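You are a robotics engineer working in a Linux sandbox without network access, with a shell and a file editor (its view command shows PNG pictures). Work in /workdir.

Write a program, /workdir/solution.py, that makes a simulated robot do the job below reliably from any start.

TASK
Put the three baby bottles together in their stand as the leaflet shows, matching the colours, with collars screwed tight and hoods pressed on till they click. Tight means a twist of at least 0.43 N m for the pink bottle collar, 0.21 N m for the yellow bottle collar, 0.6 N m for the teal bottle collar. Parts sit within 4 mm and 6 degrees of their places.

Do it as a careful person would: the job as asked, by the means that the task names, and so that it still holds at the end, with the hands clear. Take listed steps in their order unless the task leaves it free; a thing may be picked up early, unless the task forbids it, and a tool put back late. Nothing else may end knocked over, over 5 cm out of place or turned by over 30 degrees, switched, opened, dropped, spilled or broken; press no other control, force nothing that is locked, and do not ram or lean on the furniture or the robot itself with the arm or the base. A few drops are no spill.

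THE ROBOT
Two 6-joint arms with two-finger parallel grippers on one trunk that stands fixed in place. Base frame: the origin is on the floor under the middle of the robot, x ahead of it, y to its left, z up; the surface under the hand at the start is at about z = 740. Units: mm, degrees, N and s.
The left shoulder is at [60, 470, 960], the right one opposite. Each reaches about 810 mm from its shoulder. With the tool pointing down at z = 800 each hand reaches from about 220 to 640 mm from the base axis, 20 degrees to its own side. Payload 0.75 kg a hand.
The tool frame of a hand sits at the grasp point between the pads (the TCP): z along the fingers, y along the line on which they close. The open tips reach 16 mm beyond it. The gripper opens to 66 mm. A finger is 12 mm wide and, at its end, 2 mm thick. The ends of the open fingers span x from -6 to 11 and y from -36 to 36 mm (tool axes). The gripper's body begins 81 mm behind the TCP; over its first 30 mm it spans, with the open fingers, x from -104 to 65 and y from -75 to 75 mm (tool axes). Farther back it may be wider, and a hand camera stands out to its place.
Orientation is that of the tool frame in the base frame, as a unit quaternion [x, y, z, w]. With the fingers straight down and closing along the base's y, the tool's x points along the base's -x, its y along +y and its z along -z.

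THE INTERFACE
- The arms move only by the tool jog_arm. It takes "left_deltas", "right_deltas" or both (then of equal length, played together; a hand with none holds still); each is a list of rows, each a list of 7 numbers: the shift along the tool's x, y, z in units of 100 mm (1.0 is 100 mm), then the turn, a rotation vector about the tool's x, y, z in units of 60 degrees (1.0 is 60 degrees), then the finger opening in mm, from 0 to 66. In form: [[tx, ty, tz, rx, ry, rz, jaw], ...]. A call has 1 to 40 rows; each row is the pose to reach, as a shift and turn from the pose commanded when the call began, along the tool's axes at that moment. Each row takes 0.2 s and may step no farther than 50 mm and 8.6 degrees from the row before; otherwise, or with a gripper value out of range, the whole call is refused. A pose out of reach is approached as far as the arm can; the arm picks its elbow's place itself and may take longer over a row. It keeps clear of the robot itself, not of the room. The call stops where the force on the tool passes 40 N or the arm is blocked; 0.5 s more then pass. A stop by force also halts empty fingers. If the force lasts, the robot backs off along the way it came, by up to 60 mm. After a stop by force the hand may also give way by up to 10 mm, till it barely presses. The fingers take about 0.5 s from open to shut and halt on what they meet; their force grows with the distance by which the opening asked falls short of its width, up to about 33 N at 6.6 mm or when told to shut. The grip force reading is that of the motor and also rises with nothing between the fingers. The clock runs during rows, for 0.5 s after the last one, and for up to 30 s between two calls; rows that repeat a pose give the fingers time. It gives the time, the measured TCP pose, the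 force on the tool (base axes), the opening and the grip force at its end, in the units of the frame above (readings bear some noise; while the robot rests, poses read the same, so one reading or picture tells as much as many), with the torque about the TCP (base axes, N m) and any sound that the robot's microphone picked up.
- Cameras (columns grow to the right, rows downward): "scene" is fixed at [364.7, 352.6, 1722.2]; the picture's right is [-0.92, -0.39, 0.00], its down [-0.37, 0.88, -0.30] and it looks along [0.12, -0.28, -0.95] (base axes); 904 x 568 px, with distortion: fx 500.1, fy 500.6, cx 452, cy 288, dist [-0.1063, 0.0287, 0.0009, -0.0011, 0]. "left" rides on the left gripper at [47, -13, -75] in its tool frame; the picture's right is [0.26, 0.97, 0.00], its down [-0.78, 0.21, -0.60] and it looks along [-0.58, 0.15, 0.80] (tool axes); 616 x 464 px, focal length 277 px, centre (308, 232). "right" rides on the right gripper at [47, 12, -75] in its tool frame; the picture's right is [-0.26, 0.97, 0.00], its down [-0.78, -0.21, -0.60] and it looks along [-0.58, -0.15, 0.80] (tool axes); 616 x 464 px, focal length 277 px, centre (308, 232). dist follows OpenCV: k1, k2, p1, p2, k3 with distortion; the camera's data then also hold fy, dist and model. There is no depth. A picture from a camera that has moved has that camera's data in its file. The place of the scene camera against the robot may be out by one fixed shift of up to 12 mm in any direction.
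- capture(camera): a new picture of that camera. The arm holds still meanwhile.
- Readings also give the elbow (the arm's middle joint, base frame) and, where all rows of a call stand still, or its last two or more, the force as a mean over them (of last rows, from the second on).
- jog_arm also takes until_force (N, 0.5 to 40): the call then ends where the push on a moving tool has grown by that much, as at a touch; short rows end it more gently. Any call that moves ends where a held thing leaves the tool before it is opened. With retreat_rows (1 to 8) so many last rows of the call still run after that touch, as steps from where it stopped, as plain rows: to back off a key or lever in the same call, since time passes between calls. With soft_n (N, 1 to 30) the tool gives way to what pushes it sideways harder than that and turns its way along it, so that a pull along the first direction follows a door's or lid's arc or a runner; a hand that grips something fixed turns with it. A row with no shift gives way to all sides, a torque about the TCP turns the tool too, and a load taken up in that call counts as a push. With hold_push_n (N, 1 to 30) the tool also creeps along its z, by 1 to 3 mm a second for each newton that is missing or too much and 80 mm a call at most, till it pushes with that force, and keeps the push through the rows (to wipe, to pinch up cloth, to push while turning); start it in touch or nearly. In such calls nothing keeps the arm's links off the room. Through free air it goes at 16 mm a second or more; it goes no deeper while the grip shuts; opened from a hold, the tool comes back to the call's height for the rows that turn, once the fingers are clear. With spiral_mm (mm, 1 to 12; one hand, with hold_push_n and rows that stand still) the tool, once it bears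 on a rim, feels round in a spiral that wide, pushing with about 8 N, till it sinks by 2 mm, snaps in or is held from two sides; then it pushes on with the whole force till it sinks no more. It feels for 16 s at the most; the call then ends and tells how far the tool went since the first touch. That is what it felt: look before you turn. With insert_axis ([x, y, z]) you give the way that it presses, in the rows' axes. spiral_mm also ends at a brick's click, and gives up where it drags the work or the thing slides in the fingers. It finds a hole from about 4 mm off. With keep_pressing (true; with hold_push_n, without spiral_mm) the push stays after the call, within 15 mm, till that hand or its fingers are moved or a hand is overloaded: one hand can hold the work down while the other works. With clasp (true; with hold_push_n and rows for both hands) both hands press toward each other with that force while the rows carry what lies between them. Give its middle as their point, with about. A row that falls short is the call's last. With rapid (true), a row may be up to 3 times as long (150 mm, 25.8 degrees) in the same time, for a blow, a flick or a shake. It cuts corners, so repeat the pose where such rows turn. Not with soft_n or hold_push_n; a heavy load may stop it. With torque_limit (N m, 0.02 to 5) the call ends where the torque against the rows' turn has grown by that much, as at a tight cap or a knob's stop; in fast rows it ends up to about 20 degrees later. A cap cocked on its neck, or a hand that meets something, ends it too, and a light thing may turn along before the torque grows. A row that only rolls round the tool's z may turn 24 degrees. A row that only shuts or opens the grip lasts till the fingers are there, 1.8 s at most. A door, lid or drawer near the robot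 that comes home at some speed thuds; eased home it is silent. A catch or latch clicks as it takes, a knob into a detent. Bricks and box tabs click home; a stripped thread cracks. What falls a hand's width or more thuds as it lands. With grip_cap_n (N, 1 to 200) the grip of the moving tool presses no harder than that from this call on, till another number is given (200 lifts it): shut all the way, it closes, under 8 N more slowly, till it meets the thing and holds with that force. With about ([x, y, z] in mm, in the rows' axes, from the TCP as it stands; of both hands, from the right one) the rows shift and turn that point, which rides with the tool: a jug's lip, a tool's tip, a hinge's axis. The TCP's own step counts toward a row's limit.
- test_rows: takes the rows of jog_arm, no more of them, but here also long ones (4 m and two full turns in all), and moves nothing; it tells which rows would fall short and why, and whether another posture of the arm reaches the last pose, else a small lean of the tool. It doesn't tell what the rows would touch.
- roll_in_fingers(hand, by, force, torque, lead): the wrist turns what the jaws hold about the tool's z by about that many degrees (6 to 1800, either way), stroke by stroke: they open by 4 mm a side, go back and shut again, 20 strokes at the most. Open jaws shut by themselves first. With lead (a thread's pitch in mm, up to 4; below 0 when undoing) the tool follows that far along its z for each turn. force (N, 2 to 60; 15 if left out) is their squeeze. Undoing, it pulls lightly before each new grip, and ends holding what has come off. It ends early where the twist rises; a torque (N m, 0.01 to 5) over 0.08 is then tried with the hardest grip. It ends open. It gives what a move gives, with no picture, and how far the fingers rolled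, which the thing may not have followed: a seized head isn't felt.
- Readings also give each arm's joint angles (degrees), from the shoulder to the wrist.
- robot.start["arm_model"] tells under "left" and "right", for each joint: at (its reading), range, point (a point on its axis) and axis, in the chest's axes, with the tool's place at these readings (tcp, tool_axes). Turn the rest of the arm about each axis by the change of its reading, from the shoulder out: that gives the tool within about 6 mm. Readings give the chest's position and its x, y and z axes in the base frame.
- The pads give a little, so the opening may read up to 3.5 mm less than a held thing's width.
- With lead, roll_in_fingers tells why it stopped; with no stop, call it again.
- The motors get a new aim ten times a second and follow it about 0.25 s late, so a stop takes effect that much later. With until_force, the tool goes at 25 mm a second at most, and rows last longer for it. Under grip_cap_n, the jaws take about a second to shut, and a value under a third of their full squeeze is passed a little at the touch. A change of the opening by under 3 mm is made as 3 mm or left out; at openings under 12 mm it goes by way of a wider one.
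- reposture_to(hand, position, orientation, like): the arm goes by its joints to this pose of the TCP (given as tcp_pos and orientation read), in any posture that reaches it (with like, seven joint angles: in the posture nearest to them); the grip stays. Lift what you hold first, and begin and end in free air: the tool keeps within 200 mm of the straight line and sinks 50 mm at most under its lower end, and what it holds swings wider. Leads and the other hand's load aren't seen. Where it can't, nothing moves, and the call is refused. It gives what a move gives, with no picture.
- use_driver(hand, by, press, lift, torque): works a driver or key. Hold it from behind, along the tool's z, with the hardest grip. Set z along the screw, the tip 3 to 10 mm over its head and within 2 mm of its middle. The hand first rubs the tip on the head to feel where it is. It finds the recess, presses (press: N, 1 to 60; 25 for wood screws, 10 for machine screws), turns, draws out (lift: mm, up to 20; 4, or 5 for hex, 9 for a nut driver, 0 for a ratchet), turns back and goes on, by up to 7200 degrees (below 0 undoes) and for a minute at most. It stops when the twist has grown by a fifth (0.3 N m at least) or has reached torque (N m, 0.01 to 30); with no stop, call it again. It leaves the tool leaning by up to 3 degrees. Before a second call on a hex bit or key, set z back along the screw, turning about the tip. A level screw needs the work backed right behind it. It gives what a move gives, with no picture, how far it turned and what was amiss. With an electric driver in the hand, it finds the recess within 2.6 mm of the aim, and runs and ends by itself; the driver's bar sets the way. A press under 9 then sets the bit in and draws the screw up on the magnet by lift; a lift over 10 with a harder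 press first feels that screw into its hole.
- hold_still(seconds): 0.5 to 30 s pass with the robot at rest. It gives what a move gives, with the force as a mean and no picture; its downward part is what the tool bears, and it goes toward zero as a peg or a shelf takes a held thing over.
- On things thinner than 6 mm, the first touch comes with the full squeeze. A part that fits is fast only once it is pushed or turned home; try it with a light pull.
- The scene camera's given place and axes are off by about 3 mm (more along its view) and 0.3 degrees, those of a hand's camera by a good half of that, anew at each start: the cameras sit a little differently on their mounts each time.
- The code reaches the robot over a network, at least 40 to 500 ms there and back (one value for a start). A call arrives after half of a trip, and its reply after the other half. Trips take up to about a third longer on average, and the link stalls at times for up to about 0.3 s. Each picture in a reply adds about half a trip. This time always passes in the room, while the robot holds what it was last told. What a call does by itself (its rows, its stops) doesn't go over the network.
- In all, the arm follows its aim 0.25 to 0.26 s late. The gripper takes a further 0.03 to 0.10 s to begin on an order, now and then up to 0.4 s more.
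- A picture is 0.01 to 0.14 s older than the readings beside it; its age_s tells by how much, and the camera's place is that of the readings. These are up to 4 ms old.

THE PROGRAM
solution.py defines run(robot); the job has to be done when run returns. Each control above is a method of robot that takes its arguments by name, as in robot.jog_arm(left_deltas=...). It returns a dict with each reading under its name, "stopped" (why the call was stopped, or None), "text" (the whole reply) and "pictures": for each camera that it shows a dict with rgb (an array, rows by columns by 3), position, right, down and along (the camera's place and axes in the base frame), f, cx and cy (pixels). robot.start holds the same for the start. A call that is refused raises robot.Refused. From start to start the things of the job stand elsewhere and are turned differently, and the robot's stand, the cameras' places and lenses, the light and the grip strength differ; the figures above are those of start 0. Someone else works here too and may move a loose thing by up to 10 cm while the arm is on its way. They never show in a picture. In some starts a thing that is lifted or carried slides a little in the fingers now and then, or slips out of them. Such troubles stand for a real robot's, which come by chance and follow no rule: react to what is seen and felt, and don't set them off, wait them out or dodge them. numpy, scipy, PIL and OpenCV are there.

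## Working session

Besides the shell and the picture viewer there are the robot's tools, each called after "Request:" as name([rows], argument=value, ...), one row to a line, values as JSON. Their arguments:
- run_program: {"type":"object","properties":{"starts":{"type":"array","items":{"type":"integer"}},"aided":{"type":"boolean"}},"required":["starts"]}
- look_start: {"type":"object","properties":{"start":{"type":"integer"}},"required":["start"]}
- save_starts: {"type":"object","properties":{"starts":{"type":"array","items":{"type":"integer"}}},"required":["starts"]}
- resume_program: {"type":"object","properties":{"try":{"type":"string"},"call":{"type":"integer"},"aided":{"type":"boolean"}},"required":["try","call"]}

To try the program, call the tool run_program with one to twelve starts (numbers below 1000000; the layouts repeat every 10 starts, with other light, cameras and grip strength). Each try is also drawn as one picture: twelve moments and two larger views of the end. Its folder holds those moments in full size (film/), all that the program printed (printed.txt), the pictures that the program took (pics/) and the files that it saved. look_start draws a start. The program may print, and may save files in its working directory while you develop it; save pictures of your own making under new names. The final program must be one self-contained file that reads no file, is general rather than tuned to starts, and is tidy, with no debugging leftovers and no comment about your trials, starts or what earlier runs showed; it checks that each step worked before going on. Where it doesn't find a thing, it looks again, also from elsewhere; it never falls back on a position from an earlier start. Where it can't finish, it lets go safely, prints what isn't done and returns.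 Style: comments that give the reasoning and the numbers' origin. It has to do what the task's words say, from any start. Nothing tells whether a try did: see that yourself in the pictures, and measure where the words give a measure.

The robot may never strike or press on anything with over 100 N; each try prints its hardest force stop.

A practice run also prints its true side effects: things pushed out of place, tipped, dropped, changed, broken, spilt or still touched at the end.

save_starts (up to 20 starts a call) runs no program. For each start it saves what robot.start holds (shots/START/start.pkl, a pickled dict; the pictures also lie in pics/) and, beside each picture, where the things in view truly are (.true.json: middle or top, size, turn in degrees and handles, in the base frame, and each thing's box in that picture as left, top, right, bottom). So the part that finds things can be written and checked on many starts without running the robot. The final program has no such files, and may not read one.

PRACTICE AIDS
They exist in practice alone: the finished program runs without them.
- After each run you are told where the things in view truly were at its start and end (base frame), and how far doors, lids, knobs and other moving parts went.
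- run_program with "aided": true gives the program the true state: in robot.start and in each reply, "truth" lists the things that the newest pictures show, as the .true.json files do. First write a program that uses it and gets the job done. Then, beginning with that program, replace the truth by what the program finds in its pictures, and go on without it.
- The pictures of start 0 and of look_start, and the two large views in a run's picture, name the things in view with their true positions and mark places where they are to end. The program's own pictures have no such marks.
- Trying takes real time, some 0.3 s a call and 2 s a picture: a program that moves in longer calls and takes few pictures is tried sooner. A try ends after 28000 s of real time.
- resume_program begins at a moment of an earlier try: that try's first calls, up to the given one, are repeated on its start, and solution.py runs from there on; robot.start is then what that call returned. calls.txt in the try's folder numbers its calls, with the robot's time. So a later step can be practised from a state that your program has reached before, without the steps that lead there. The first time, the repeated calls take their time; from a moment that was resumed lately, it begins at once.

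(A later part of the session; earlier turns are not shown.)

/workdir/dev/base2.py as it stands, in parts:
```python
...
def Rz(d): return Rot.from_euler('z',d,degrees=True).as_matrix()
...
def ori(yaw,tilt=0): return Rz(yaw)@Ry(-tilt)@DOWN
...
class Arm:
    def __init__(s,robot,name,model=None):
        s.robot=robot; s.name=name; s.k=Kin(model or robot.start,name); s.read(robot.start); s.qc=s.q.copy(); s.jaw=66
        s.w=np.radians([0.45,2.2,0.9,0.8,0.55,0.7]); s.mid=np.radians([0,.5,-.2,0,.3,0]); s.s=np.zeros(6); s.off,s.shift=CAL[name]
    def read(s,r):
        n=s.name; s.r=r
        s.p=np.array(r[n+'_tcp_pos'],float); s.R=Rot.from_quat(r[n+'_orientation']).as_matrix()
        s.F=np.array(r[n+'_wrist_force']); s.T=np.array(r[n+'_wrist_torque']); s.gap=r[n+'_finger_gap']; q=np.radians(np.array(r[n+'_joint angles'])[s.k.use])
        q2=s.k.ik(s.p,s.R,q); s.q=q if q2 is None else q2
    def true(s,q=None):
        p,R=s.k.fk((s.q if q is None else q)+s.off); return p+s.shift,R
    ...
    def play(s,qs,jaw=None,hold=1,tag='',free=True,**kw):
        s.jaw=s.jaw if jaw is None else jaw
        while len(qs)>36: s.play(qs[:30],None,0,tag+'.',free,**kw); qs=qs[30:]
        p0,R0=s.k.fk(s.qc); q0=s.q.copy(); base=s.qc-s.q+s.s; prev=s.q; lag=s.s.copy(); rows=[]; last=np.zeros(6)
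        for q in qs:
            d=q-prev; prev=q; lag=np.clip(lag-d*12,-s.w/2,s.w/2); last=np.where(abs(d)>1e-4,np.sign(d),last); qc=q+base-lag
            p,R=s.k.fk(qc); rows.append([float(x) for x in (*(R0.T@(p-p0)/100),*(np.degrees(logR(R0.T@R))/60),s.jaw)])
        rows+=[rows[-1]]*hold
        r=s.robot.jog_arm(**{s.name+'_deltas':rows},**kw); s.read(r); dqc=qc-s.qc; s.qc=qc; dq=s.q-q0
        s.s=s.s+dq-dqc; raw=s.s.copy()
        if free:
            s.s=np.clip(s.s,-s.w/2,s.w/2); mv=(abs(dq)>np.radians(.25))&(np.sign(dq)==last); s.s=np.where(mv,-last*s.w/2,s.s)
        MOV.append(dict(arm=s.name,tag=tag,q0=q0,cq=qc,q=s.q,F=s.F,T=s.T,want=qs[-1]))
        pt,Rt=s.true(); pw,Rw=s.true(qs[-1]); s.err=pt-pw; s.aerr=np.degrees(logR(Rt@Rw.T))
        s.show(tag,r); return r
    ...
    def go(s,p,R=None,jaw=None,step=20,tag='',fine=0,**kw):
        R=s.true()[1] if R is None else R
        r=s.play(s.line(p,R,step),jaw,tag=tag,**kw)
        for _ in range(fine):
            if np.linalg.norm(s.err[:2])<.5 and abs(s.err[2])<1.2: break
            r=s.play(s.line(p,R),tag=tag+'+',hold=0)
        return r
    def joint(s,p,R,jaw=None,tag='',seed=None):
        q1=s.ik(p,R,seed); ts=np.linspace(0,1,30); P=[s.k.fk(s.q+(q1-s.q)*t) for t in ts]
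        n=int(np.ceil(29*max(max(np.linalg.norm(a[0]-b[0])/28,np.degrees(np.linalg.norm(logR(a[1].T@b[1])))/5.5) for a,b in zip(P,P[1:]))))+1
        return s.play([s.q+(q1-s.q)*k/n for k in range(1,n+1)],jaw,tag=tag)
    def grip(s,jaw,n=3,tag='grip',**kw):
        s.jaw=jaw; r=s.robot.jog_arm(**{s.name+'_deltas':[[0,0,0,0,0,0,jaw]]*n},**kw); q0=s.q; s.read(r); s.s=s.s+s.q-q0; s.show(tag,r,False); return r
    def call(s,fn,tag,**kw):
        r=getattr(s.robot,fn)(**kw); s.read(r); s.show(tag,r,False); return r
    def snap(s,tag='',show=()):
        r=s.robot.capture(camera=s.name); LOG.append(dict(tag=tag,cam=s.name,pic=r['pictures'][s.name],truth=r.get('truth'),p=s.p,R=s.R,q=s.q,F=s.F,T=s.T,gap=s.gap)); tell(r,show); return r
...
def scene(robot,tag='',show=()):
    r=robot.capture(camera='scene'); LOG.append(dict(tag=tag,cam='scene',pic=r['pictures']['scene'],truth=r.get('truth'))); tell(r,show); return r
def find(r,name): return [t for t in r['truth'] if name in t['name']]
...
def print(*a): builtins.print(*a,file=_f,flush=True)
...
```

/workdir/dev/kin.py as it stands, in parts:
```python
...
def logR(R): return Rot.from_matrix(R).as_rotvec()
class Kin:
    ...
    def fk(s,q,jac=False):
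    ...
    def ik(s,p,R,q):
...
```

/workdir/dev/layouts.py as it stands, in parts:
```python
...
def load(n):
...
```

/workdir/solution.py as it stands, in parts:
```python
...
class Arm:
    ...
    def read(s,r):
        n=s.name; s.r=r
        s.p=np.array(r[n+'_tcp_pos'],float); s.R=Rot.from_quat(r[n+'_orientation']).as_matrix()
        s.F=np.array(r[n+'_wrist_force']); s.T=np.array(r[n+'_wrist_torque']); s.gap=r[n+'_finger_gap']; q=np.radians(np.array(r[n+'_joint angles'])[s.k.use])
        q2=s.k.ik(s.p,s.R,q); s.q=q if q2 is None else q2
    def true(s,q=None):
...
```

View /workdir/tmp/a.png

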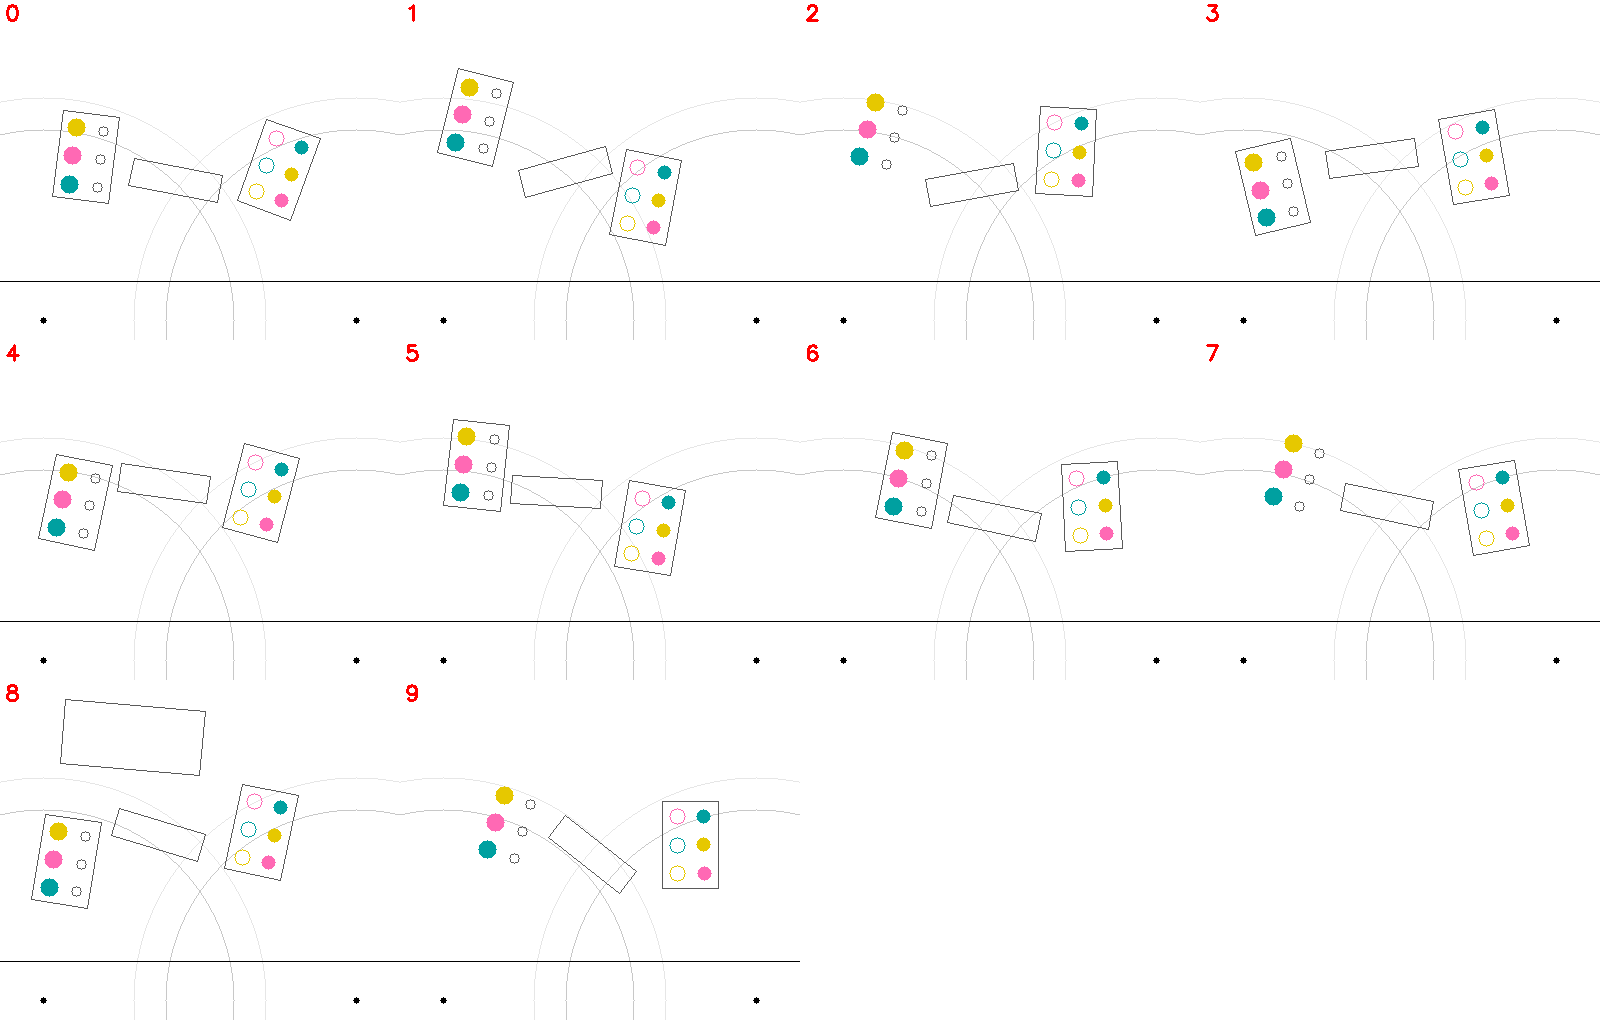

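```bash
cd /workdir; python3 - <<'EOF'
import pickle,numpy as np
np.set_printoptions(suppress=True,linewidth=220,precision=2,floatmode='fixed',sign=' ')
for run in ('004','005'):
    LOG,MOV=pickle.load(open(f'runs/{run}_start0/log.pkl','rb')); prev={}
    for m in MOV[:22]:
        if m['arm']!='left': continue
        p=prev.get(m['arm']); prev[m['arm']]=m
        if p is None: continue
        D=np.degrees
        print('%-5s'%m['tag'],'want',D(m['want']-m['q0']),'dc',D(m['cq']-p['cq']),'dq',D(m['q']-m['q0']),'q-c',D(m['q']-m['cq']))
EOF
```

```text
      want [  3.13  20.05 -20.38   4.07   9.35 -17.36] dc [  3.28  20.01 -20.33   4.52   9.55 -17.34] dq [  3.16  19.99 -20.19   4.30   9.45 -17.44] q-c [-0.09 -0.53  0.33 -0.37  0.23  0.14]
      want [-0.04  0.05 -0.17 -0.19 -0.16 90.06] dc [-0.49  0.05 -0.17 -0.99 -0.71 90.76] dq [-0.26  0.24 -0.61 -0.66 -0.67 90.28] q-c [ 0.14 -0.34 -0.11 -0.05  0.27 -0.35]
      want [ -5.89   6.67   6.32   0.48 -12.26  22.66] dc [ -6.11   6.86   7.22   1.28 -12.26  22.66] dq [ -6.13   6.63   7.02   1.24 -12.34  22.96] q-c [ 0.12 -0.57 -0.31 -0.08  0.19 -0.05]
      want [ 0.24  4.00  1.39 -0.76 -5.97 -0.30] dc [ 0.69  4.00  1.39 -1.56 -5.97 -1.00] dq [ 0.37  3.98  1.22 -1.28 -5.84 -0.85] q-c [-0.19 -0.58 -0.47  0.20  0.33  0.09]
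+     want [-0.13  0.02  0.16  0.52 -0.13  0.56] dc [-0.58  0.02  0.16  1.32 -0.13  1.26] dq [-0.18  0.09  0.06  0.64 -0.02  0.99] q-c [ 0.21 -0.51 -0.57 -0.48  0.45 -0.17]
      want [ 0.04  3.00  0.71 -0.12 -3.81 -0.44] dc [ 0.45  3.08  0.71 -0.92 -3.81 -1.14] dq [ 0.05  2.96  0.84 -0.25 -3.97 -0.79] q-c [-0.19 -0.62 -0.44  0.18  0.29  0.19]
drag  want [ 2.02 -3.94  7.58  0.43 -3.64  2.37] dc [ 2.14 -6.08  7.65  0.94 -3.71  3.18] dq [ 1.74 -3.69  7.45  0.29 -3.56  3.90] q-c [-0.47  1.82 -0.57 -0.76  0.37  1.01]
drag  want [ 14.99 -12.33  23.99   0.12 -11.87  33.19] dc [ 14.71 -12.09  23.86  -0.02 -11.79  34.72] dq [ 14.74 -12.04  23.79   0.30 -11.60  34.32] q-c [-0.44  1.87 -0.65 -0.44  0.56  0.62]
      want [-0.00 -9.95 -2.69 -0.02 12.64  0.02] dc [-0.18 -9.65 -3.86 -0.21 13.63  0.82] dq [-0.01 -9.97 -2.85  0.10 12.94 -0.12] q-c [-0.20  1.55  0.30 -0.25  0.04 -0.18]
      want [ -37.47  -37.05   14.61   -0.18   21.93 -137.80] dc [ -37.92  -37.05   15.51   -0.61   21.93 -138.17] dq [ -37.96  -37.81   14.74   -0.06   21.77 -138.14] q-c [-0.24  0.79 -0.47  0.30 -0.11 -0.16]
      want [ 0.20  3.74  1.63  0.21 -5.93  0.82] dc [ 0.65  3.74  2.53  1.01 -5.93  1.52] dq [ 0.51  3.85  1.24  0.59 -5.51  1.74] q-c [-0.11 -0.88  0.08 -0.23  0.83 -0.25]
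+     want [-0.31 -0.11  0.39 -0.39 -0.42 -0.92] dc [-0.76 -1.44  0.39 -1.19 -0.42 -1.62] dq [-0.46  0.06  0.50 -0.72 -0.83 -1.08] q-c [ 0.20  0.63  0.19  0.24  0.42  0.28]
+     want [ 0.14 -0.17 -0.11  0.33  0.41  0.16] dc [ 0.59 -0.87 -1.01  1.13  0.96  0.86] dq [ 0.16  0.07 -0.22  1.01  0.88  0.15] q-c [-0.24  1.56  0.97  0.12  0.35 -0.43]
      want [ -0.01   6.59   4.01  -0.70 -11.20   0.04] dc [ -0.16   8.79   4.80  -1.50 -11.75   0.04] dq [  0.10   6.24   4.19  -1.39 -11.50   0.38] q-c [ 0.02 -0.99  0.36  0.23  0.60 -0.09]
+     want [-0.11  0.35 -0.17  0.70  0.30 -0.34] dc [-0.29  0.35 -1.07  1.50  0.85 -1.04] dq [-0.10  0.32 -0.00  1.16  0.10 -1.05] q-c [ 0.21 -1.02  1.43 -0.12 -0.15 -0.10]
+     want [-0.01  0.03 -0.17 -0.46  0.20  0.71] dc [-0.01  0.03 -0.17 -1.26  0.20  1.41] dq [-0.08  0.15 -0.34 -0.61  0.44  0.71] q-c [ 0.14 -0.90  1.25  0.53  0.09 -0.79]
      want [  0.03 -11.99  -9.90   0.70  21.79  -0.80] dc [  0.43 -14.07  -9.89   0.97  21.69  -0.74] dq [  0.23 -11.44 -10.42   0.90  22.17  -0.64] q-c [-0.03  1.73  0.74 -0.07  0.47  0.07]
      want [ 38.62 -17.65  19.51  -0.18  -2.18  -1.05] dc [ 38.83 -17.65  20.41  -0.98  -2.73  -1.05] dq [ 39.11 -18.16  19.50  -1.29  -2.36  -0.77] q-c [ 0.25  1.22 -0.17 -0.37  0.84  0.36]
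      want [ -0.49   7.72   9.69   1.09 -16.70  -0.27] dc [ -0.94   9.92   9.69   1.89 -16.70  -0.27] dq [ -0.87   7.87   9.92   1.82 -16.90  -0.33] q-c [ 0.32 -0.83  0.06 -0.45  0.64  0.30]
+     want [ 0.38 -0.15 -0.23 -0.73  0.20  0.07] dc [ 0.83 -1.97 -1.13 -1.53  0.75  0.77] dq [ 0.75 -0.01 -0.14 -1.65  0.33  1.00] q-c [ 0.24  1.13  1.04 -0.57  0.23  0.54]
+     want [-0.37 -0.14 -0.09  0.93 -0.14 -0.95] dc [-0.82 -0.38 -0.09  1.73 -0.69 -1.65] dq [-0.46 -0.40 -0.08  1.12 -0.29 -1.28] q-c [ 0.60  1.11  1.05 -1.18  0.62  0.90]
      want [ 0.09  3.95  2.24 -0.20 -5.79  0.35] dc [ 0.54  6.15  3.14 -1.00 -5.79  1.05] dq [ 0.08  3.93  2.72 -0.38 -6.49  0.91] q-c [ 0.13 -1.11  0.63 -0.55 -0.08  0.76]
+     want [ 0.01  0.02 -0.47  0.18  0.70 -0.57] dc [ 0.01  0.02 -1.37  0.98  1.25 -1.27] dq [ 0.04  0.20 -0.78  0.55  1.52 -1.22] q-c [ 0.16 -0.93  1.22 -0.98  0.19  0.81]
+     want [-0.03 -0.18  0.30 -0.38 -0.82  0.65] dc [-0.36 -2.20  1.20 -1.18 -1.37  1.35] dq [-0.20 -0.14  0.27 -0.28 -1.07  0.33] q-c [ 0.32  1.13  0.29 -0.09  0.48 -0.21]
+     want [ 0.18 -0.04  0.03 -0.09  0.26  0.33] dc [ 0.37 -0.04  0.03 -0.09  0.81  0.33] dq [ 0.06 -0.20  0.16 -0.04  0.40  0.35] q-c [ 0.02  0.96  0.41 -0.04  0.08 -0.18]
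in    want [ 0.11  3.15  1.10 -0.06 -4.35 -0.02] dc [ 0.11  5.19  1.22 -0.06 -4.90 -0.25] dq [ 0.57  3.19  1.02 -0.69 -4.62  0.63] q-c [ 0.47 -1.04  0.21 -0.67  0.37  0.70]
in    want [-0.45  3.21  0.95  0.62 -3.86 -0.64] dc [-0.45  3.24  0.88  0.79 -4.12 -0.45] dq [-0.28  2.20  1.01  0.48 -4.24  0.04] q-c [ 0.64 -2.08  0.34 -0.98  0.25  1.19]
      want [ 0.00 -9.94 -4.80  0.36 14.74 -0.41] dc [  0.25 -13.15  -5.53  -0.52  14.63   1.35] dq [-0.07 -9.88 -5.13  0.17 15.21  0.08] q-c [ 0.39  1.19  0.86 -1.03  0.55  1.01]
      want [-27.24  11.83 -23.96   0.79  33.32  -1.27] dc [-27.32  14.03 -23.96   0.79  33.32  -1.27] dq [-27.65  11.96 -23.70   1.83  32.76  -2.51] q-c [ 0.06 -0.88  1.12  0.02 -0.01 -0.23]
```

```bash
cd /workdir; python3 - <<'EOF'
s=open('dev/base2.py').read()
s=s.replace("s.w=np.radians([0.45,2.2,0.9,0.8,0.55,0.7])","s.w=np.radians([0.33,2.1,0.8,0.5,0.25,0.4])")
s=s.replace("p0,R0=s.k.fk(s.qc); q0=s.q.copy(); base=s.qc-s.q+s.s;","s.qc=s.q-s.s-s.mid; p0,R0=s.k.fk(s.qc); q0=s.q.copy(); base=-s.mid;")
s=s.replace("s.s=s.s+dq-dqc; raw=s.s.copy()","s.s=s.s+dq-dqc if not r['stopped'] else np.zeros(6)")
s+='''
def tr(arm,name,near=None):
    r=arm.snap(); c=find(r,name)
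    if not c: c=find(scene(arm.robot),name)
    if near is not None: c.sort(key=lambda t:np.linalg.norm(np.subtract(t['centre'],near)))
    t=c[0]; print('      truth',t['name'],t['centre'],t['yaw'],t['tilt'],t['foot_top_z']); return np.array([*t['centre'][:2],t['centre'][2]-t['size'][2]/2])
def over(arm,name,w,O,n=2):
    for _ in range(n):
        b=tr(arm,name,arm.true()[0]); d=w-b
        if np.linalg.norm(d[:2])<.8 and abs(d[2])<3: break
        arm.go(arm.true()[0]+d,O,step=8,tag='over')
'''
open('dev/base3.py','w').write(s)
EOF
cat > dev/e6.py <<'EOF'
def main(robot):
    L=Arm(robot,'left'); R=Arm(robot,'right')
    R.joint([300,-400,1000],ori(10,0))
    L.joint([330,75,900],ori(-55,0))
    # small-step response
    qc=L.q-L.s-L.mid; q0=L.q.copy(); c0=qc.copy(); st=np.radians([.1,.4,.2,.15,.15,.15])
    for sg in [1]*7+[-1]*10+[1]*8+[-1]*5:
        p0,R0=L.k.fk(qc); qc=qc+sg*st; p,Rr=L.k.fk(qc)
        r=robot.jog_arm(left_deltas=[[float(x) for x in (*(R0.T@(p-p0)/100),*(np.degrees(logR(R0.T@Rr))/60),66)]]); L.read(r)
        print('id',*['%5.2f'%x for x in np.degrees(qc-c0)],'|',*['%5.2f'%x for x in np.degrees(L.q-q0)],L.F)
    L.s=L.q-qc-L.mid
    u=np.array([np.cos(np.radians(-101)),np.sin(np.radians(-101)),0]); n=np.array([-u[1],u[0],0]); c=np.array([478.,73,0])
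    g=c-88*u-35*n
    L.joint(g+850*UP,ori(79,0),jaw=40); L.go(g+805*UP,ori(79,0),fine=3)
    L.go(g+775*UP,ori(79,0),step=8); L.grip(0,4)
    u=np.array([np.cos(np.radians(-60)),np.sin(np.radians(-60)),0]); n=np.array([-u[1],u[0],0]); c=np.array([330.,75,0]); g=c-88*u-35*n
    L.go(g+775*UP,ori(120,0),step=8,tag='drag',free=False)
    L.grip(40); L.go(L.true()[0]+120*UP)
    b=np.array([468.,392,745]); O=ori(-10,15); gz=80; ax=O[:,0]*3
    L.joint(b+190*UP,O,jaw=66); t=find(scene(robot,'',['stand']),'stand')[0]; a=np.radians(t['yaw']); u=np.array([np.cos(a),np.sin(a),0]); w=np.r_[t['centre'][:2],776]+88*u
    L.go(b+150*UP-ax,O,fine=2); L.go(b+gz*UP-ax,O,step=12); L.grip(0,4,grip_cap_n=20)
    rel=L.true()[1].T@(b-L.true()[0]); Rr=L.true()[1]
    L.go(b+(gz+150)*UP,O); O=Rz(-45)@Rr
    L.joint(w+110*UP-O@rel,O); L.go(w+10*UP-O@rel,O); over(L,'teal baby',w+6*UP,O)
    L.go(L.true()[0]-20*UP,O,step=5,tag='in',free=False); b=tr(L,'teal baby'); L.go(L.true()[0]+(744-b[2])*UP,O,step=5,tag='in',free=False)
    L.grip(66,3); L.go(L.true()[0]+90*UP); B=tr(L,'teal baby')
    t=np.array([458.,309,745]); O=ori(-22,10); ax=O[:,0]*3; gz=27
    L.joint(t+180*UP,O,jaw=45); L.go(t+80*UP-ax,O,fine=2); L.go(t+gz*UP-ax,O,step=12); L.grip(0,5,grip_cap_n=10); tr(L,'teat',t)
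    rel=L.true()[1].T@(t-L.true()[0]); Rr=L.true()[1]
    L.go(t+190*UP,O); O=Rz(-33)@Rr; w=B+118*UP
    L.joint(w+35*UP-O@rel,O); over(L,'teat',w+6*UP,O)
    L.go(L.true()[0]-14*UP,O,step=4,tag='in',free=False); tr(L,'teat',w)
    L.grip(45,3); L.go(L.true()[0]+50*UP); tr(L,'teat',w); L.joint([330,330,1000],ori(-30,0),jaw=66)
    c=np.array([525.,-199,745]); O=ori(30,20); ax=O[:,0]*4+O[:,2]*10; gz=11
    R.joint(c+120*UP,O); R.go(c+60*UP-ax,O,fine=1); R.go(c+gz*UP-ax,O,step=12); R.grip(0,5,grip_cap_n=15); tr(R,'teal bottle collar')
    rel=R.true()[1].T@(c-R.true()[0]); Rr=R.true()[1]
    R.go(c+200*UP-ax,O); O=Rz(26)@Rr; w=B+104*UP
    R.joint(w+70*UP-O@rel,O); over(R,'teal bottle collar',w+45*UP,O)
    R.go(R.true()[0]-25*UP,O,step=5,tag='in',free=False); tr(R,'teal bottle collar')
    for k in range(6):
        R.go(R.true()[0]-4*UP,O,step=2,tag='in',free=False); tr(R,'teal bottle collar')
        if R.err[2]>2.5: break
    R.grip(66,3); tr(R,'teal bottle collar'); R.go(R.true()[0]+70*UP); c=tr(R,'teal bottle collar'); R.joint([300,-300,950],ori(40,10))
    O=ori(-55,0); ax=O[:,0]*3
    L.joint(c+80*UP-ax,O); L.snap('s'); L.go(c+50*UP-ax,O,fine=1); L.go(c+17*UP-ax,O,step=8); L.snap('s',['teal b'])
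    L.call('roll_in_fingers','roll',hand='left',by=120,force=15,lead=3); L.snap('s',['teal b'])
    L.call('roll_in_fingers','roll',hand='left',by=360,force=15,lead=3,torque=0.7); L.snap('s',['teal b'])
    print(L.r['text'])
EOF
cat dev/kin.py dev/base3.py dev/e6.py > solution.py
```

```text
(no output)
```

Request:
run_program(starts=[0], aided=true)

```text
start 0: the program crashed; ended at 45 s after 39 calls; force stops 0; side effects: feeder stand is still touched; picture: runs/007_start0/film.png
truly, at the start (base frame, mm): wooden bottle stand middle [478.0, 73.0, 758.0], turned -101.0 degrees; pink baby bottle middle [553.0, 382.0, 804.0], turned -97.0 degrees; bottle teat middle [458.0, 309.0, 766.0], turned -97.0 degrees; yellow baby bottle middle [637.0, 372.0, 804.0], turned -72.0 degrees; bottle teat middle [543.0, 299.0, 766.0], turned -97.0 degrees; teal baby bottle middle [468.0, 392.0, 804.0], turned -47.0 degrees; bottle teat middle [627.0, 289.0, 766.0], turned -97.0 degrees; pink bottle collar middle [605.0, -228.0, 755.0], turned -110.0 degrees; pink bottle hood middle [418.0, -244.0, 766.0], turned -110.0 degrees; yellow bottle collar middle [445.0, -169.0, 755.0], turned -110.0 degrees; yellow bottle hood middle [497.0, -274.0, 766.0], turned -110.0 degrees; teal bottle collar middle [525.0, -199.0, 755.0], turned -110.0 degrees; teal bottle hood middle [577.0, -303.0, 766.0], turned -110.0 degrees; drying tray middle [548.0, 342.0, 747.0], turned -97.0 degrees; drying tray middle [511.0, -236.0, 747.0], turned -110.0 degrees
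truly, at the end (base frame, mm): wooden bottle stand middle [477.0, 73.0, 758.0], turned -101.0 degrees; pink baby bottle middle [553.0, 382.0, 804.0], turned -97.0 degrees; bottle teat middle [458.0, 309.0, 766.0], turned -97.0 degrees; yellow baby bottle middle [637.0, 372.0, 804.0], turned -72.0 degrees; bottle teat middle [543.0, 299.0, 766.0], turned -97.0 degrees; teal baby bottle middle [468.0, 392.0, 804.0], turned -47.0 degrees; bottle teat middle [627.0, 289.0, 766.0], turned -97.0 degrees; pink bottle collar middle [605.0, -228.0, 755.0], turned -110.0 degrees; pink bottle hood middle [418.0, -244.0, 766.0], turned -110.0 degrees; yellow bottle collar middle [445.0, -169.0, 755.0], turned -110.0 degrees; yellow bottle hood middle [497.0, -274.0, 766.0], turned -110.0 degrees; teal bottle collar middle [525.0, -199.0, 755.0], turned -110.0 degrees; teal bottle hood middle [577.0, -303.0, 766.0], turned -110.0 degrees; drying tray middle [548.0, 342.0, 747.0], turned -97.0 degrees; drying tray middle [511.0, -236.0, 747.0], turned -110.0 degrees
Traceback (most recent call last):
  File "solution.py", line 104, in run
    try: main(robot)
         ~~~~^^^^^^^
  File "solution.py", line 138, in main
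    L.go(g+775*UP,ori(120,0),step=8,tag='drag',free=False)
    ~~~~^^^^^^^^^^^^^^^^^^^^^^^^^^^^^^^^^^^^^^^^^^^^^^^^^^
  File "solution.py", line 81, in go
    r=s.play(s.line(p,R,step),jaw,tag=tag,**kw)
             ~~~~~~^^^^^^^^^^
  File "solution.py", line 77, in line
    for k in range(1,n+1): q=s.ik(pa+(p-pa)*k/n,rotv(w*k/n)@Ra,q); qs.append(q)
                             ~~~~^^^^^^^^^^^^^^^^^^^^^^^^^^^^^^^^
  File "solution.py", line 52, in ik
    if q is None: raise RuntimeError(f'unreachable {s.name} {p}')
                  ^^^^^^^^^^^^^^^^^^^^^^^^^^^^^^^^^^^^^^^^^^^^^^^
RuntimeError: unreachable left [263.5 135.  774.9]
```

```bash
cd /workdir; cut -c1-330 runs/007_start0/log.txt
```

```text
r  t 3.9 at [ 299.  -401.  1001.7] err [-0.9 -1.   1.7] [ 0.3 -0.3 -0. ] F [6.6 3.8 2.2] T [-7 19 -4] gap 65.9 gf 0.1 
l  t 7.0 at [330.   77.4 896.3] err [ 0.   2.4 -3.7] [ 0.7 -0.1 -0. ] F [-3.9  6.1  0.4] T [11 14  4] gap 65.9 gf 0.0 
id  0.10  0.40  0.20  0.15  0.15  0.15 |  0.19  0.58 -0.07 -0.09  0.05 -0.19 [-4.8  8.2 -0.6]
id  0.20  0.80  0.40  0.30  0.30  0.30 |  0.22  0.82  0.10  0.24 -0.00 -0.10 [-5.   5.4  0.4]
id  0.30  1.20  0.60  0.45  0.45  0.45 |  0.45  1.54 -0.19  0.29  0.60  0.05 [-3.6  5.9  0.2]
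id  0.40  1.60  0.80  0.60  0.60  0.60 |  0.55  1.80 -0.09  0.36  0.60  0.14 [-0.6  2.3  2.1]
id  0.50  2.00  1.00  0.75  0.75  0.75 |  0.52  2.28 -0.13  0.66  0.92  0.36 [0.  1.6 2.1]
id  0.60  2.40  1.20  0.90  0.90  0.90 |  0.54  2.69  0.04  0.95  0.83  0.29 [0.7 1.1 2. ]
id  0.70  2.80  1.40  1.05  1.05  1.05 |  0.80  3.00  0.17  0.84  1.12  0.44 [ 0.6 -0.5  1.8]
id  0.60  2.40  1.20  0.90  0.90  0.90 |  0.83  2.95  0.34  0.90  1.11  0.45 [-3.2  5.  -0.5]
id  0.50  2.00  1.00  0.75  0.75  0.75 |  0.82  3.03  0.22  0.79  1.20  0.47 [-3.8  4.5 -0.9]
id  0.40  1.60  0.80  0.60  0.60  0.60 |  0.63  2.97  0.27  0.81  0.79  0.33 [-1.2  1.4 -1.9]
id  0.30  1.20  0.60  0.45  0.45  0.45 |  0.54  2.97  0.25  0.74  0.72  0.26 [-1.9  2.9 -3.2]
id  0.20  0.80  0.40  0.30  0.30  0.30 |  0.49  3.02 -0.31  0.34  0.77  0.19 [-1.2  1.8 -3.4]
id  0.10  0.40  0.20  0.15  0.15  0.15 |  0.44  3.01 -0.31  0.21  0.32  0.18 [ 1.6 -4.9 -3.3]
id  0.00  0.00  0.00  0.00  0.00  0.00 |  0.30  2.89 -0.72  0.08  0.40 -0.02 [ 0.9 -2.3 -4.6]
id -0.10 -0.40 -0.20 -0.15 -0.15 -0.15 |  0.21  2.34 -0.67 -0.02  0.02 -0.34 [ 2.2 -2.9 -3.4]
id -0.20 -0.80 -0.40 -0.30 -0.30 -0.30 |  0.05  1.74 -0.65 -0.10 -0.27 -0.32 [ 1.3 -2.7 -3.2]
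id -0.30 -1.20 -0.60 -0.45 -0.45 -0.45 |  0.03  1.38 -0.88 -0.22 -0.40 -0.41 [ 2.3 -2.9 -3.3]
id -0.20 -0.80 -0.40 -0.30 -0.30 -0.30 |  0.03  1.34 -0.89 -0.28 -0.45 -0.29 [ 0.3 -0.9 -3.4]
id -0.10 -0.40 -0.20 -0.15 -0.15 -0.15 |  0.00  1.37 -0.93 -0.22 -0.33 -0.33 [ 1.4 -0.6 -1.4]
id  0.00  0.00  0.00  0.00  0.00  0.00 |  0.03  1.42 -1.02 -0.10  0.16 -0.34 [ 0.1  1.9 -1. ]
id  0.10  0.40  0.20  0.15  0.15  0.15 |  0.15  1.36 -0.74  0.02  0.15 -0.26 [ 2.8 -5.   0.9]
id  0.20  0.80  0.40  0.30  0.30  0.30 |  0.35  1.38 -0.69  0.02  0.09 -0.22 [ 2.1 -1.5  2.3]
id  0.30  1.20  0.60  0.45  0.45  0.45 |  0.37  1.37 -0.41  0.42  0.26  0.09 [-0.3  0.9  1.6]
id  0.40  1.60  0.80  0.60  0.60  0.60 |  0.56  1.89 -0.22  0.68  0.47  0.30 [-0.9  1.   1.2]
id  0.50  2.00  1.00  0.75  0.75  0.75 |  0.70  2.12 -0.07  0.60  0.66  0.36 [ 0.2 -0.8  2.9]
id  0.40  1.60  0.80  0.60  0.60  0.60 |  0.65  2.22 -0.05  0.61  0.79  0.31 [-3.6  4.5  0.6]
id  0.30  1.20  0.60  0.45  0.45  0.45 |  0.67  2.24 -0.13  0.45  0.81  0.38 [-1.5  1.   0.5]
id  0.20  0.80  0.40  0.30  0.30  0.30 |  0.50  2.26 -0.17  0.54  0.77  0.28 [-3.9  5.6 -1.6]
id  0.10  0.40  0.20  0.15  0.15  0.15 |  0.43  2.27 -0.20  0.14  0.35  0.09 [-0.2  0.  -2.6]
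id  0.00  0.00  0.00  0.00  0.00  0.00 |  0.21  2.26 -0.47  0.16  0.21 -0.14 [-2.6  2.  -2.2]
l  t 38.3 at [458.9 163.7 847.7] err [-1.6 -2.4 -2.3] [-0.2  0.7  0.2] F [-5.7  4.9  0.6] T [ 6 22 -5] gap 39.9 gf 0.1 
l  t 39.7 at [461.6 168.1 806. ] err [1.2 2.  1. ] [ 0.2 -0.3 -0.4] F [ 1.7 -1.   2. ] T [ 5 19  0] gap 39.9 gf 0.1 
l + t 40.5 at [459.  166.2 803.6] err [-1.4  0.1 -1.4] [-0.   0.1  0.5] F [-7.5  6.4  1.4] T [ -1 -10  -3] gap 39.9 gf 0.0 
l + t 41.4 at [461.9 165.9 805.6] err [ 1.5 -0.2  0.6] [-0.1 -0.1  0. ] F [-8.1  5.7  0.6] T [ -6 -16   5] gap 39.9 gf 0.1 
l + t 42.2 at [461.4 166.3 805.6] err [1.  0.2 0.6] [-0.1  0.1  0. ] F [0.1 0.2 0.2] T [ -9 -15  -2] gap 39.9 gf 0.1 
l  t 43.8 at [459.3 166.5 773.4] err [-1.1  0.5 -1.6] [ 0.3 -0.1  0.2] F [ 2.2 -2.1  2.4] T [12 12 -1] gap 39.9 gf 0.1 
l grip t 45.4 at [459.4 166.3 773.2] F [ 2.2 -1.   4.7] T [9 9 7] gap 13.4 gf 32.7 
```

```bash
cd /workdir; python3 - <<'EOF'
import pickle,numpy as np,sys
sys.path.insert(0,'dev'); from kin import *
np.set_printoptions(suppress=True,linewidth=220,precision=2,floatmode='fixed',sign=' ')
for n in range(8):
  s=pickle.load(open(f'shots/{n}/start.pkl','rb'))
  for a in ('left','right'):
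    k=Kin(s,a); q=np.radians(np.array(s[a+'_joint angles'])[k.use]); p,R=k.fk(k.at); Rr=Rot.from_quat(s[a+'_orientation']).as_matrix(); c=s['pictures'][a]; Rc=np.array([c['right'],c['down'],c['along']]).T
    Rc=Rot.from_matrix(Rc).as_matrix()
    print(n,a[0],'q-at',np.degrees(q-k.at),'p',np.array(s[a+'_tcp_pos'])-p,'R',np.degrees(logR(Rr@R.T)),'cam',R.T@(c['position']-p),np.degrees(logR(R.T@Rc)),Rr.T@(c['position']-np.array(s[a+'_tcp_pos'])),np.degrees(logR(Rr.T@Rc)))
print({k:v for k,v in c.items() if k!='rgb'})
EOF
```

```text
0 l q-at [-0.01  0.01 -0.02  0.03 -0.03  0.02] p [-0.00  0.00  0.00] R [-0.11 -0.09 -0.01] cam [ 46.62 -11.79 -75.76] [-31.08 -23.97  72.40] [ 46.51 -11.94 -75.80] [-31.11 -23.83  72.43]
0 r q-at [ 0.01  0.02  0.00 -0.05 -0.02 -0.03] p [ 0.10  0.00  0.10] R [ 0.05 -0.01 -0.00] cam [ 46.89  11.67 -75.15] [-25.59 -33.36 100.76] [ 46.98  11.74 -75.05] [-25.54 -33.40 100.74]
1 l q-at [ 0.01 -0.04 -0.02  0.04  0.01 -0.02] p [-0.17 -0.11 -0.20] R [ 0.05 -0.00  0.03] cam [ 46.67 -11.89 -75.58] [-31.14 -23.90  72.37] [ 46.51 -11.70 -75.79] [-31.09 -23.94  72.38]
1 r q-at [ 0.04  0.04 -0.05  0.04  0.01  0.03] p [ 0.12 -0.14 -0.10] R [-0.02 -0.05 -0.06] cam [ 46.81  11.83 -74.72] [-25.63 -33.29 100.75] [ 46.87  11.91 -74.87] [-25.61 -33.22 100.70]
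2 l q-at [ 0.01 -0.02  0.00  0.01 -0.04 -0.03] p [-0.10 -0.00 -0.20] R [ 0.04 -0.09  0.02] cam [ 46.59 -12.20 -75.61] [-31.11 -23.92  72.48] [ 46.38 -12.14 -75.89] [-31.02 -23.88  72.50]
2 r q-at [-0.01  0.04  0.02 -0.01  0.02  0.01] p [ 0.10 -0.20 -0.30] R [ 0.03  0.08  0.04] cam [ 46.58  11.62 -74.85] [-25.61 -33.34 100.86] [ 46.78  11.89 -75.08] [-25.65 -33.43 100.88]
3 l q-at [ 0.00 -0.01 -0.02 -0.02  0.01 -0.02] p [-0.10  0.30 -0.30] R [ 0.00 -0.05  0.03] cam [ 46.67 -11.72 -75.48] [-31.02 -24.04  72.45] [ 46.51 -11.99 -75.83] [-30.98 -24.01  72.50]
3 r q-at [-0.04  0.00  0.01 -0.03  0.00  0.01] p [ 0.00  0.20 -0.10] R [-0.03 -0.06 -0.01] cam [ 46.83  11.80 -74.74] [-25.58 -33.47 100.77] [ 46.75  11.55 -74.89] [-25.54 -33.39 100.77]
4 l q-at [-0.01  0.05  0.03  0.04 -0.03  0.01] p [ 0.30  0.10  0.10] R [-0.03 -0.06 -0.05] cam [ 46.62 -11.86 -75.70] [-31.16 -23.96  72.45] [ 46.83 -12.04 -75.64] [-31.15 -23.88  72.43]
4 r q-at [-0.04  0.03 -0.04  0.00  0.04 -0.01] p [ 0.20  0.00  0.00] R [ 0.03  0.00  0.03] cam [ 46.58  11.93 -75.18] [-25.68 -33.33 100.82] [ 46.78  11.99 -75.18] [-25.65 -33.37 100.83]
5 l q-at [ 0.02  0.00 -0.03  0.01  0.03  0.01] p [ 0.00  0.10  0.10] R [ 0.02 -0.05 -0.06] cam [ 46.71 -11.56 -75.59] [-31.13 -24.03  72.41] [ 46.63 -11.69 -75.53] [-31.10 -23.98  72.36]
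5 r q-at [ 0.03  0.02 -0.03 -0.04 -0.02  0.00] p [-0.20  0.10 -0.10] R [ 0.06  0.01 -0.03] cam [ 46.74  11.80 -75.06] [-25.68 -33.42 100.78] [ 46.55  11.75 -75.14] [-25.65 -33.47 100.72]
6 l q-at [-0.01  0.04  0.01  0.00  0.00  0.03] p [ 0.01  0.07 -0.20] R [-0.07 -0.03 -0.03] cam [ 46.82 -11.81 -75.61] [-31.09 -23.99  72.52] [ 46.78 -11.99 -75.83] [-31.13 -23.92  72.51]
6 r q-at [ 0.03 -0.03  0.00  0.04 -0.01  0.01] p [-0.01 -0.03 -0.20] R [-0.01 -0.03 -0.04] cam [ 46.70  11.87 -74.93] [-25.59 -33.40 100.87] [ 46.65  11.85 -75.16] [-25.57 -33.35 100.84]
7 l q-at [-0.03  0.02  0.00  0.01  0.00 -0.04] p [ 0.00 -0.10  0.00] R [ 0.02 -0.04 -0.06] cam [ 46.45 -11.76 -75.40] [-31.22 -24.02  72.41] [ 46.38 -11.68 -75.44] [-31.18 -23.98  72.36]
7 r q-at [ 0.02 -0.01 -0.04 -0.03  0.03  0.00] p [ 0.20  0.00 -0.10] R [ 0.06  0.05 -0.03] cam [ 46.47  12.04 -74.68] [-25.76 -33.39 100.78] [ 46.75  12.10 -74.72] [-25.77 -33.48 100.73]
{'position': array([ 275.00, -136.80, 1126.40]), 'right': array([ 0.26,  0.97, -0.01]), 'down': array([ 0.78, -0.20,  0.60]), 'along': array([ 0.57, -0.16, -0.80]), 'f': 277.3, 'cx': 308.0, 'cy': 232.0, 'age_s': 0.099}
```

```bash
cd /workdir; python3 - <<'EOF'
s=open('dev/base3.py').read()
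s=s.replace("q2=s.k.ik(s.p,s.R,q); s.q=q if q2 is None else q2","p,R,J,_=s.k.fk(q,True); w=1/np.r_[[.15]*3,[np.radians(.055)]*3]; J=J*w[:,None]; s.q=q+np.linalg.solve(J.T@J+np.eye(6)/np.radians(.03)**2,J.T@(w*np.r_[s.p-p,logR(s.R@R.T)]))")
open('dev/base3.py','w').write(s)
s=open('dev/e6.py').read()
a=s.index("    L.joint([330,75,900]"); b=s.index("    u=np.array([np.cos(np.radians(-101))")
s=s[:a]+s[b:]
s=s.replace("ori(79,0)","ori(-101,0)").replace("ori(120,0)","ori(-60,0)")
open('dev/e6.py','w').write(s)
EOF
cat dev/kin.py dev/base3.py dev/e6.py > solution.py
```

```text
(no output)
```

Request:
run_program(starts=[0], aided=true)

```text
start 0: the program ran to its end; ended at 193 s after 86 calls; force stops 0; side effects: feeder collar teal is still touched; picture: runs/008_start0/film.png
truly, at the start (base frame, mm): wooden bottle stand middle [478.0, 73.0, 758.0], turned -101.0 degrees; pink baby bottle middle [553.0, 382.0, 804.0], turned -97.0 degrees; bottle teat middle [458.0, 309.0, 766.0], turned -97.0 degrees; yellow baby bottle middle [637.0, 372.0, 804.0], turned -72.0 degrees; bottle teat middle [543.0, 299.0, 766.0], turned -97.0 degrees; teal baby bottle middle [468.0, 392.0, 804.0], turned -47.0 degrees; bottle teat middle [627.0, 289.0, 766.0], turned -97.0 degrees; pink bottle collar middle [605.0, -228.0, 755.0], turned -110.0 degrees; pink bottle hood middle [418.0, -244.0, 766.0], turned -110.0 degrees; yellow bottle collar middle [445.0, -169.0, 755.0], turned -110.0 degrees; yellow bottle hood middle [497.0, -274.0, 766.0], turned -110.0 degrees; teal bottle collar middle [525.0, -199.0, 755.0], turned -110.0 degrees; teal bottle hood middle [577.0, -303.0, 766.0], turned -110.0 degrees; drying tray middle [548.0, 342.0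, 747.0], turned -97.0 degrees; drying tray middle [511.0, -236.0, 747.0], turned -110.0 degrees
truly, at the end (base frame, mm): wooden bottle stand middle [333.0, 78.0, 758.0], turned -58.0 degrees; pink baby bottle middle [553.0, 382.0, 804.0], turned -97.0 degrees; bottle teat middle [378.0, 3.0, 879.0], turned 122.0 degrees; yellow baby bottle middle [637.0, 372.0, 804.0], turned -72.0 degrees; bottle teat middle [543.0, 299.0, 766.0], turned -97.0 degrees; teal baby bottle middle [378.0, 3.0, 805.0], turned 162.0 degrees; bottle teat middle [627.0, 289.0, 766.0], turned -97.0 degrees; pink bottle collar middle [605.0, -228.0, 755.0], turned -110.0 degrees; pink bottle hood middle [418.0, -244.0, 766.0], turned -110.0 degrees; yellow bottle collar middle [445.0, -169.0, 755.0], turned -110.0 degrees; yellow bottle hood middle [497.0, -274.0, 766.0], turned -110.0 degrees; teal bottle collar middle [378.0, 2.0, 869.0], turned 94.0 degrees; teal bottle hood middle [577.0, -303.0, 766.0], turned -110.0 degrees; drying tray middle [511.0, -236.0, 747.0], turned -110.0 degrees; drying tray middle [548.0, 342.0, 747.0], turned -97.0 degrees
```

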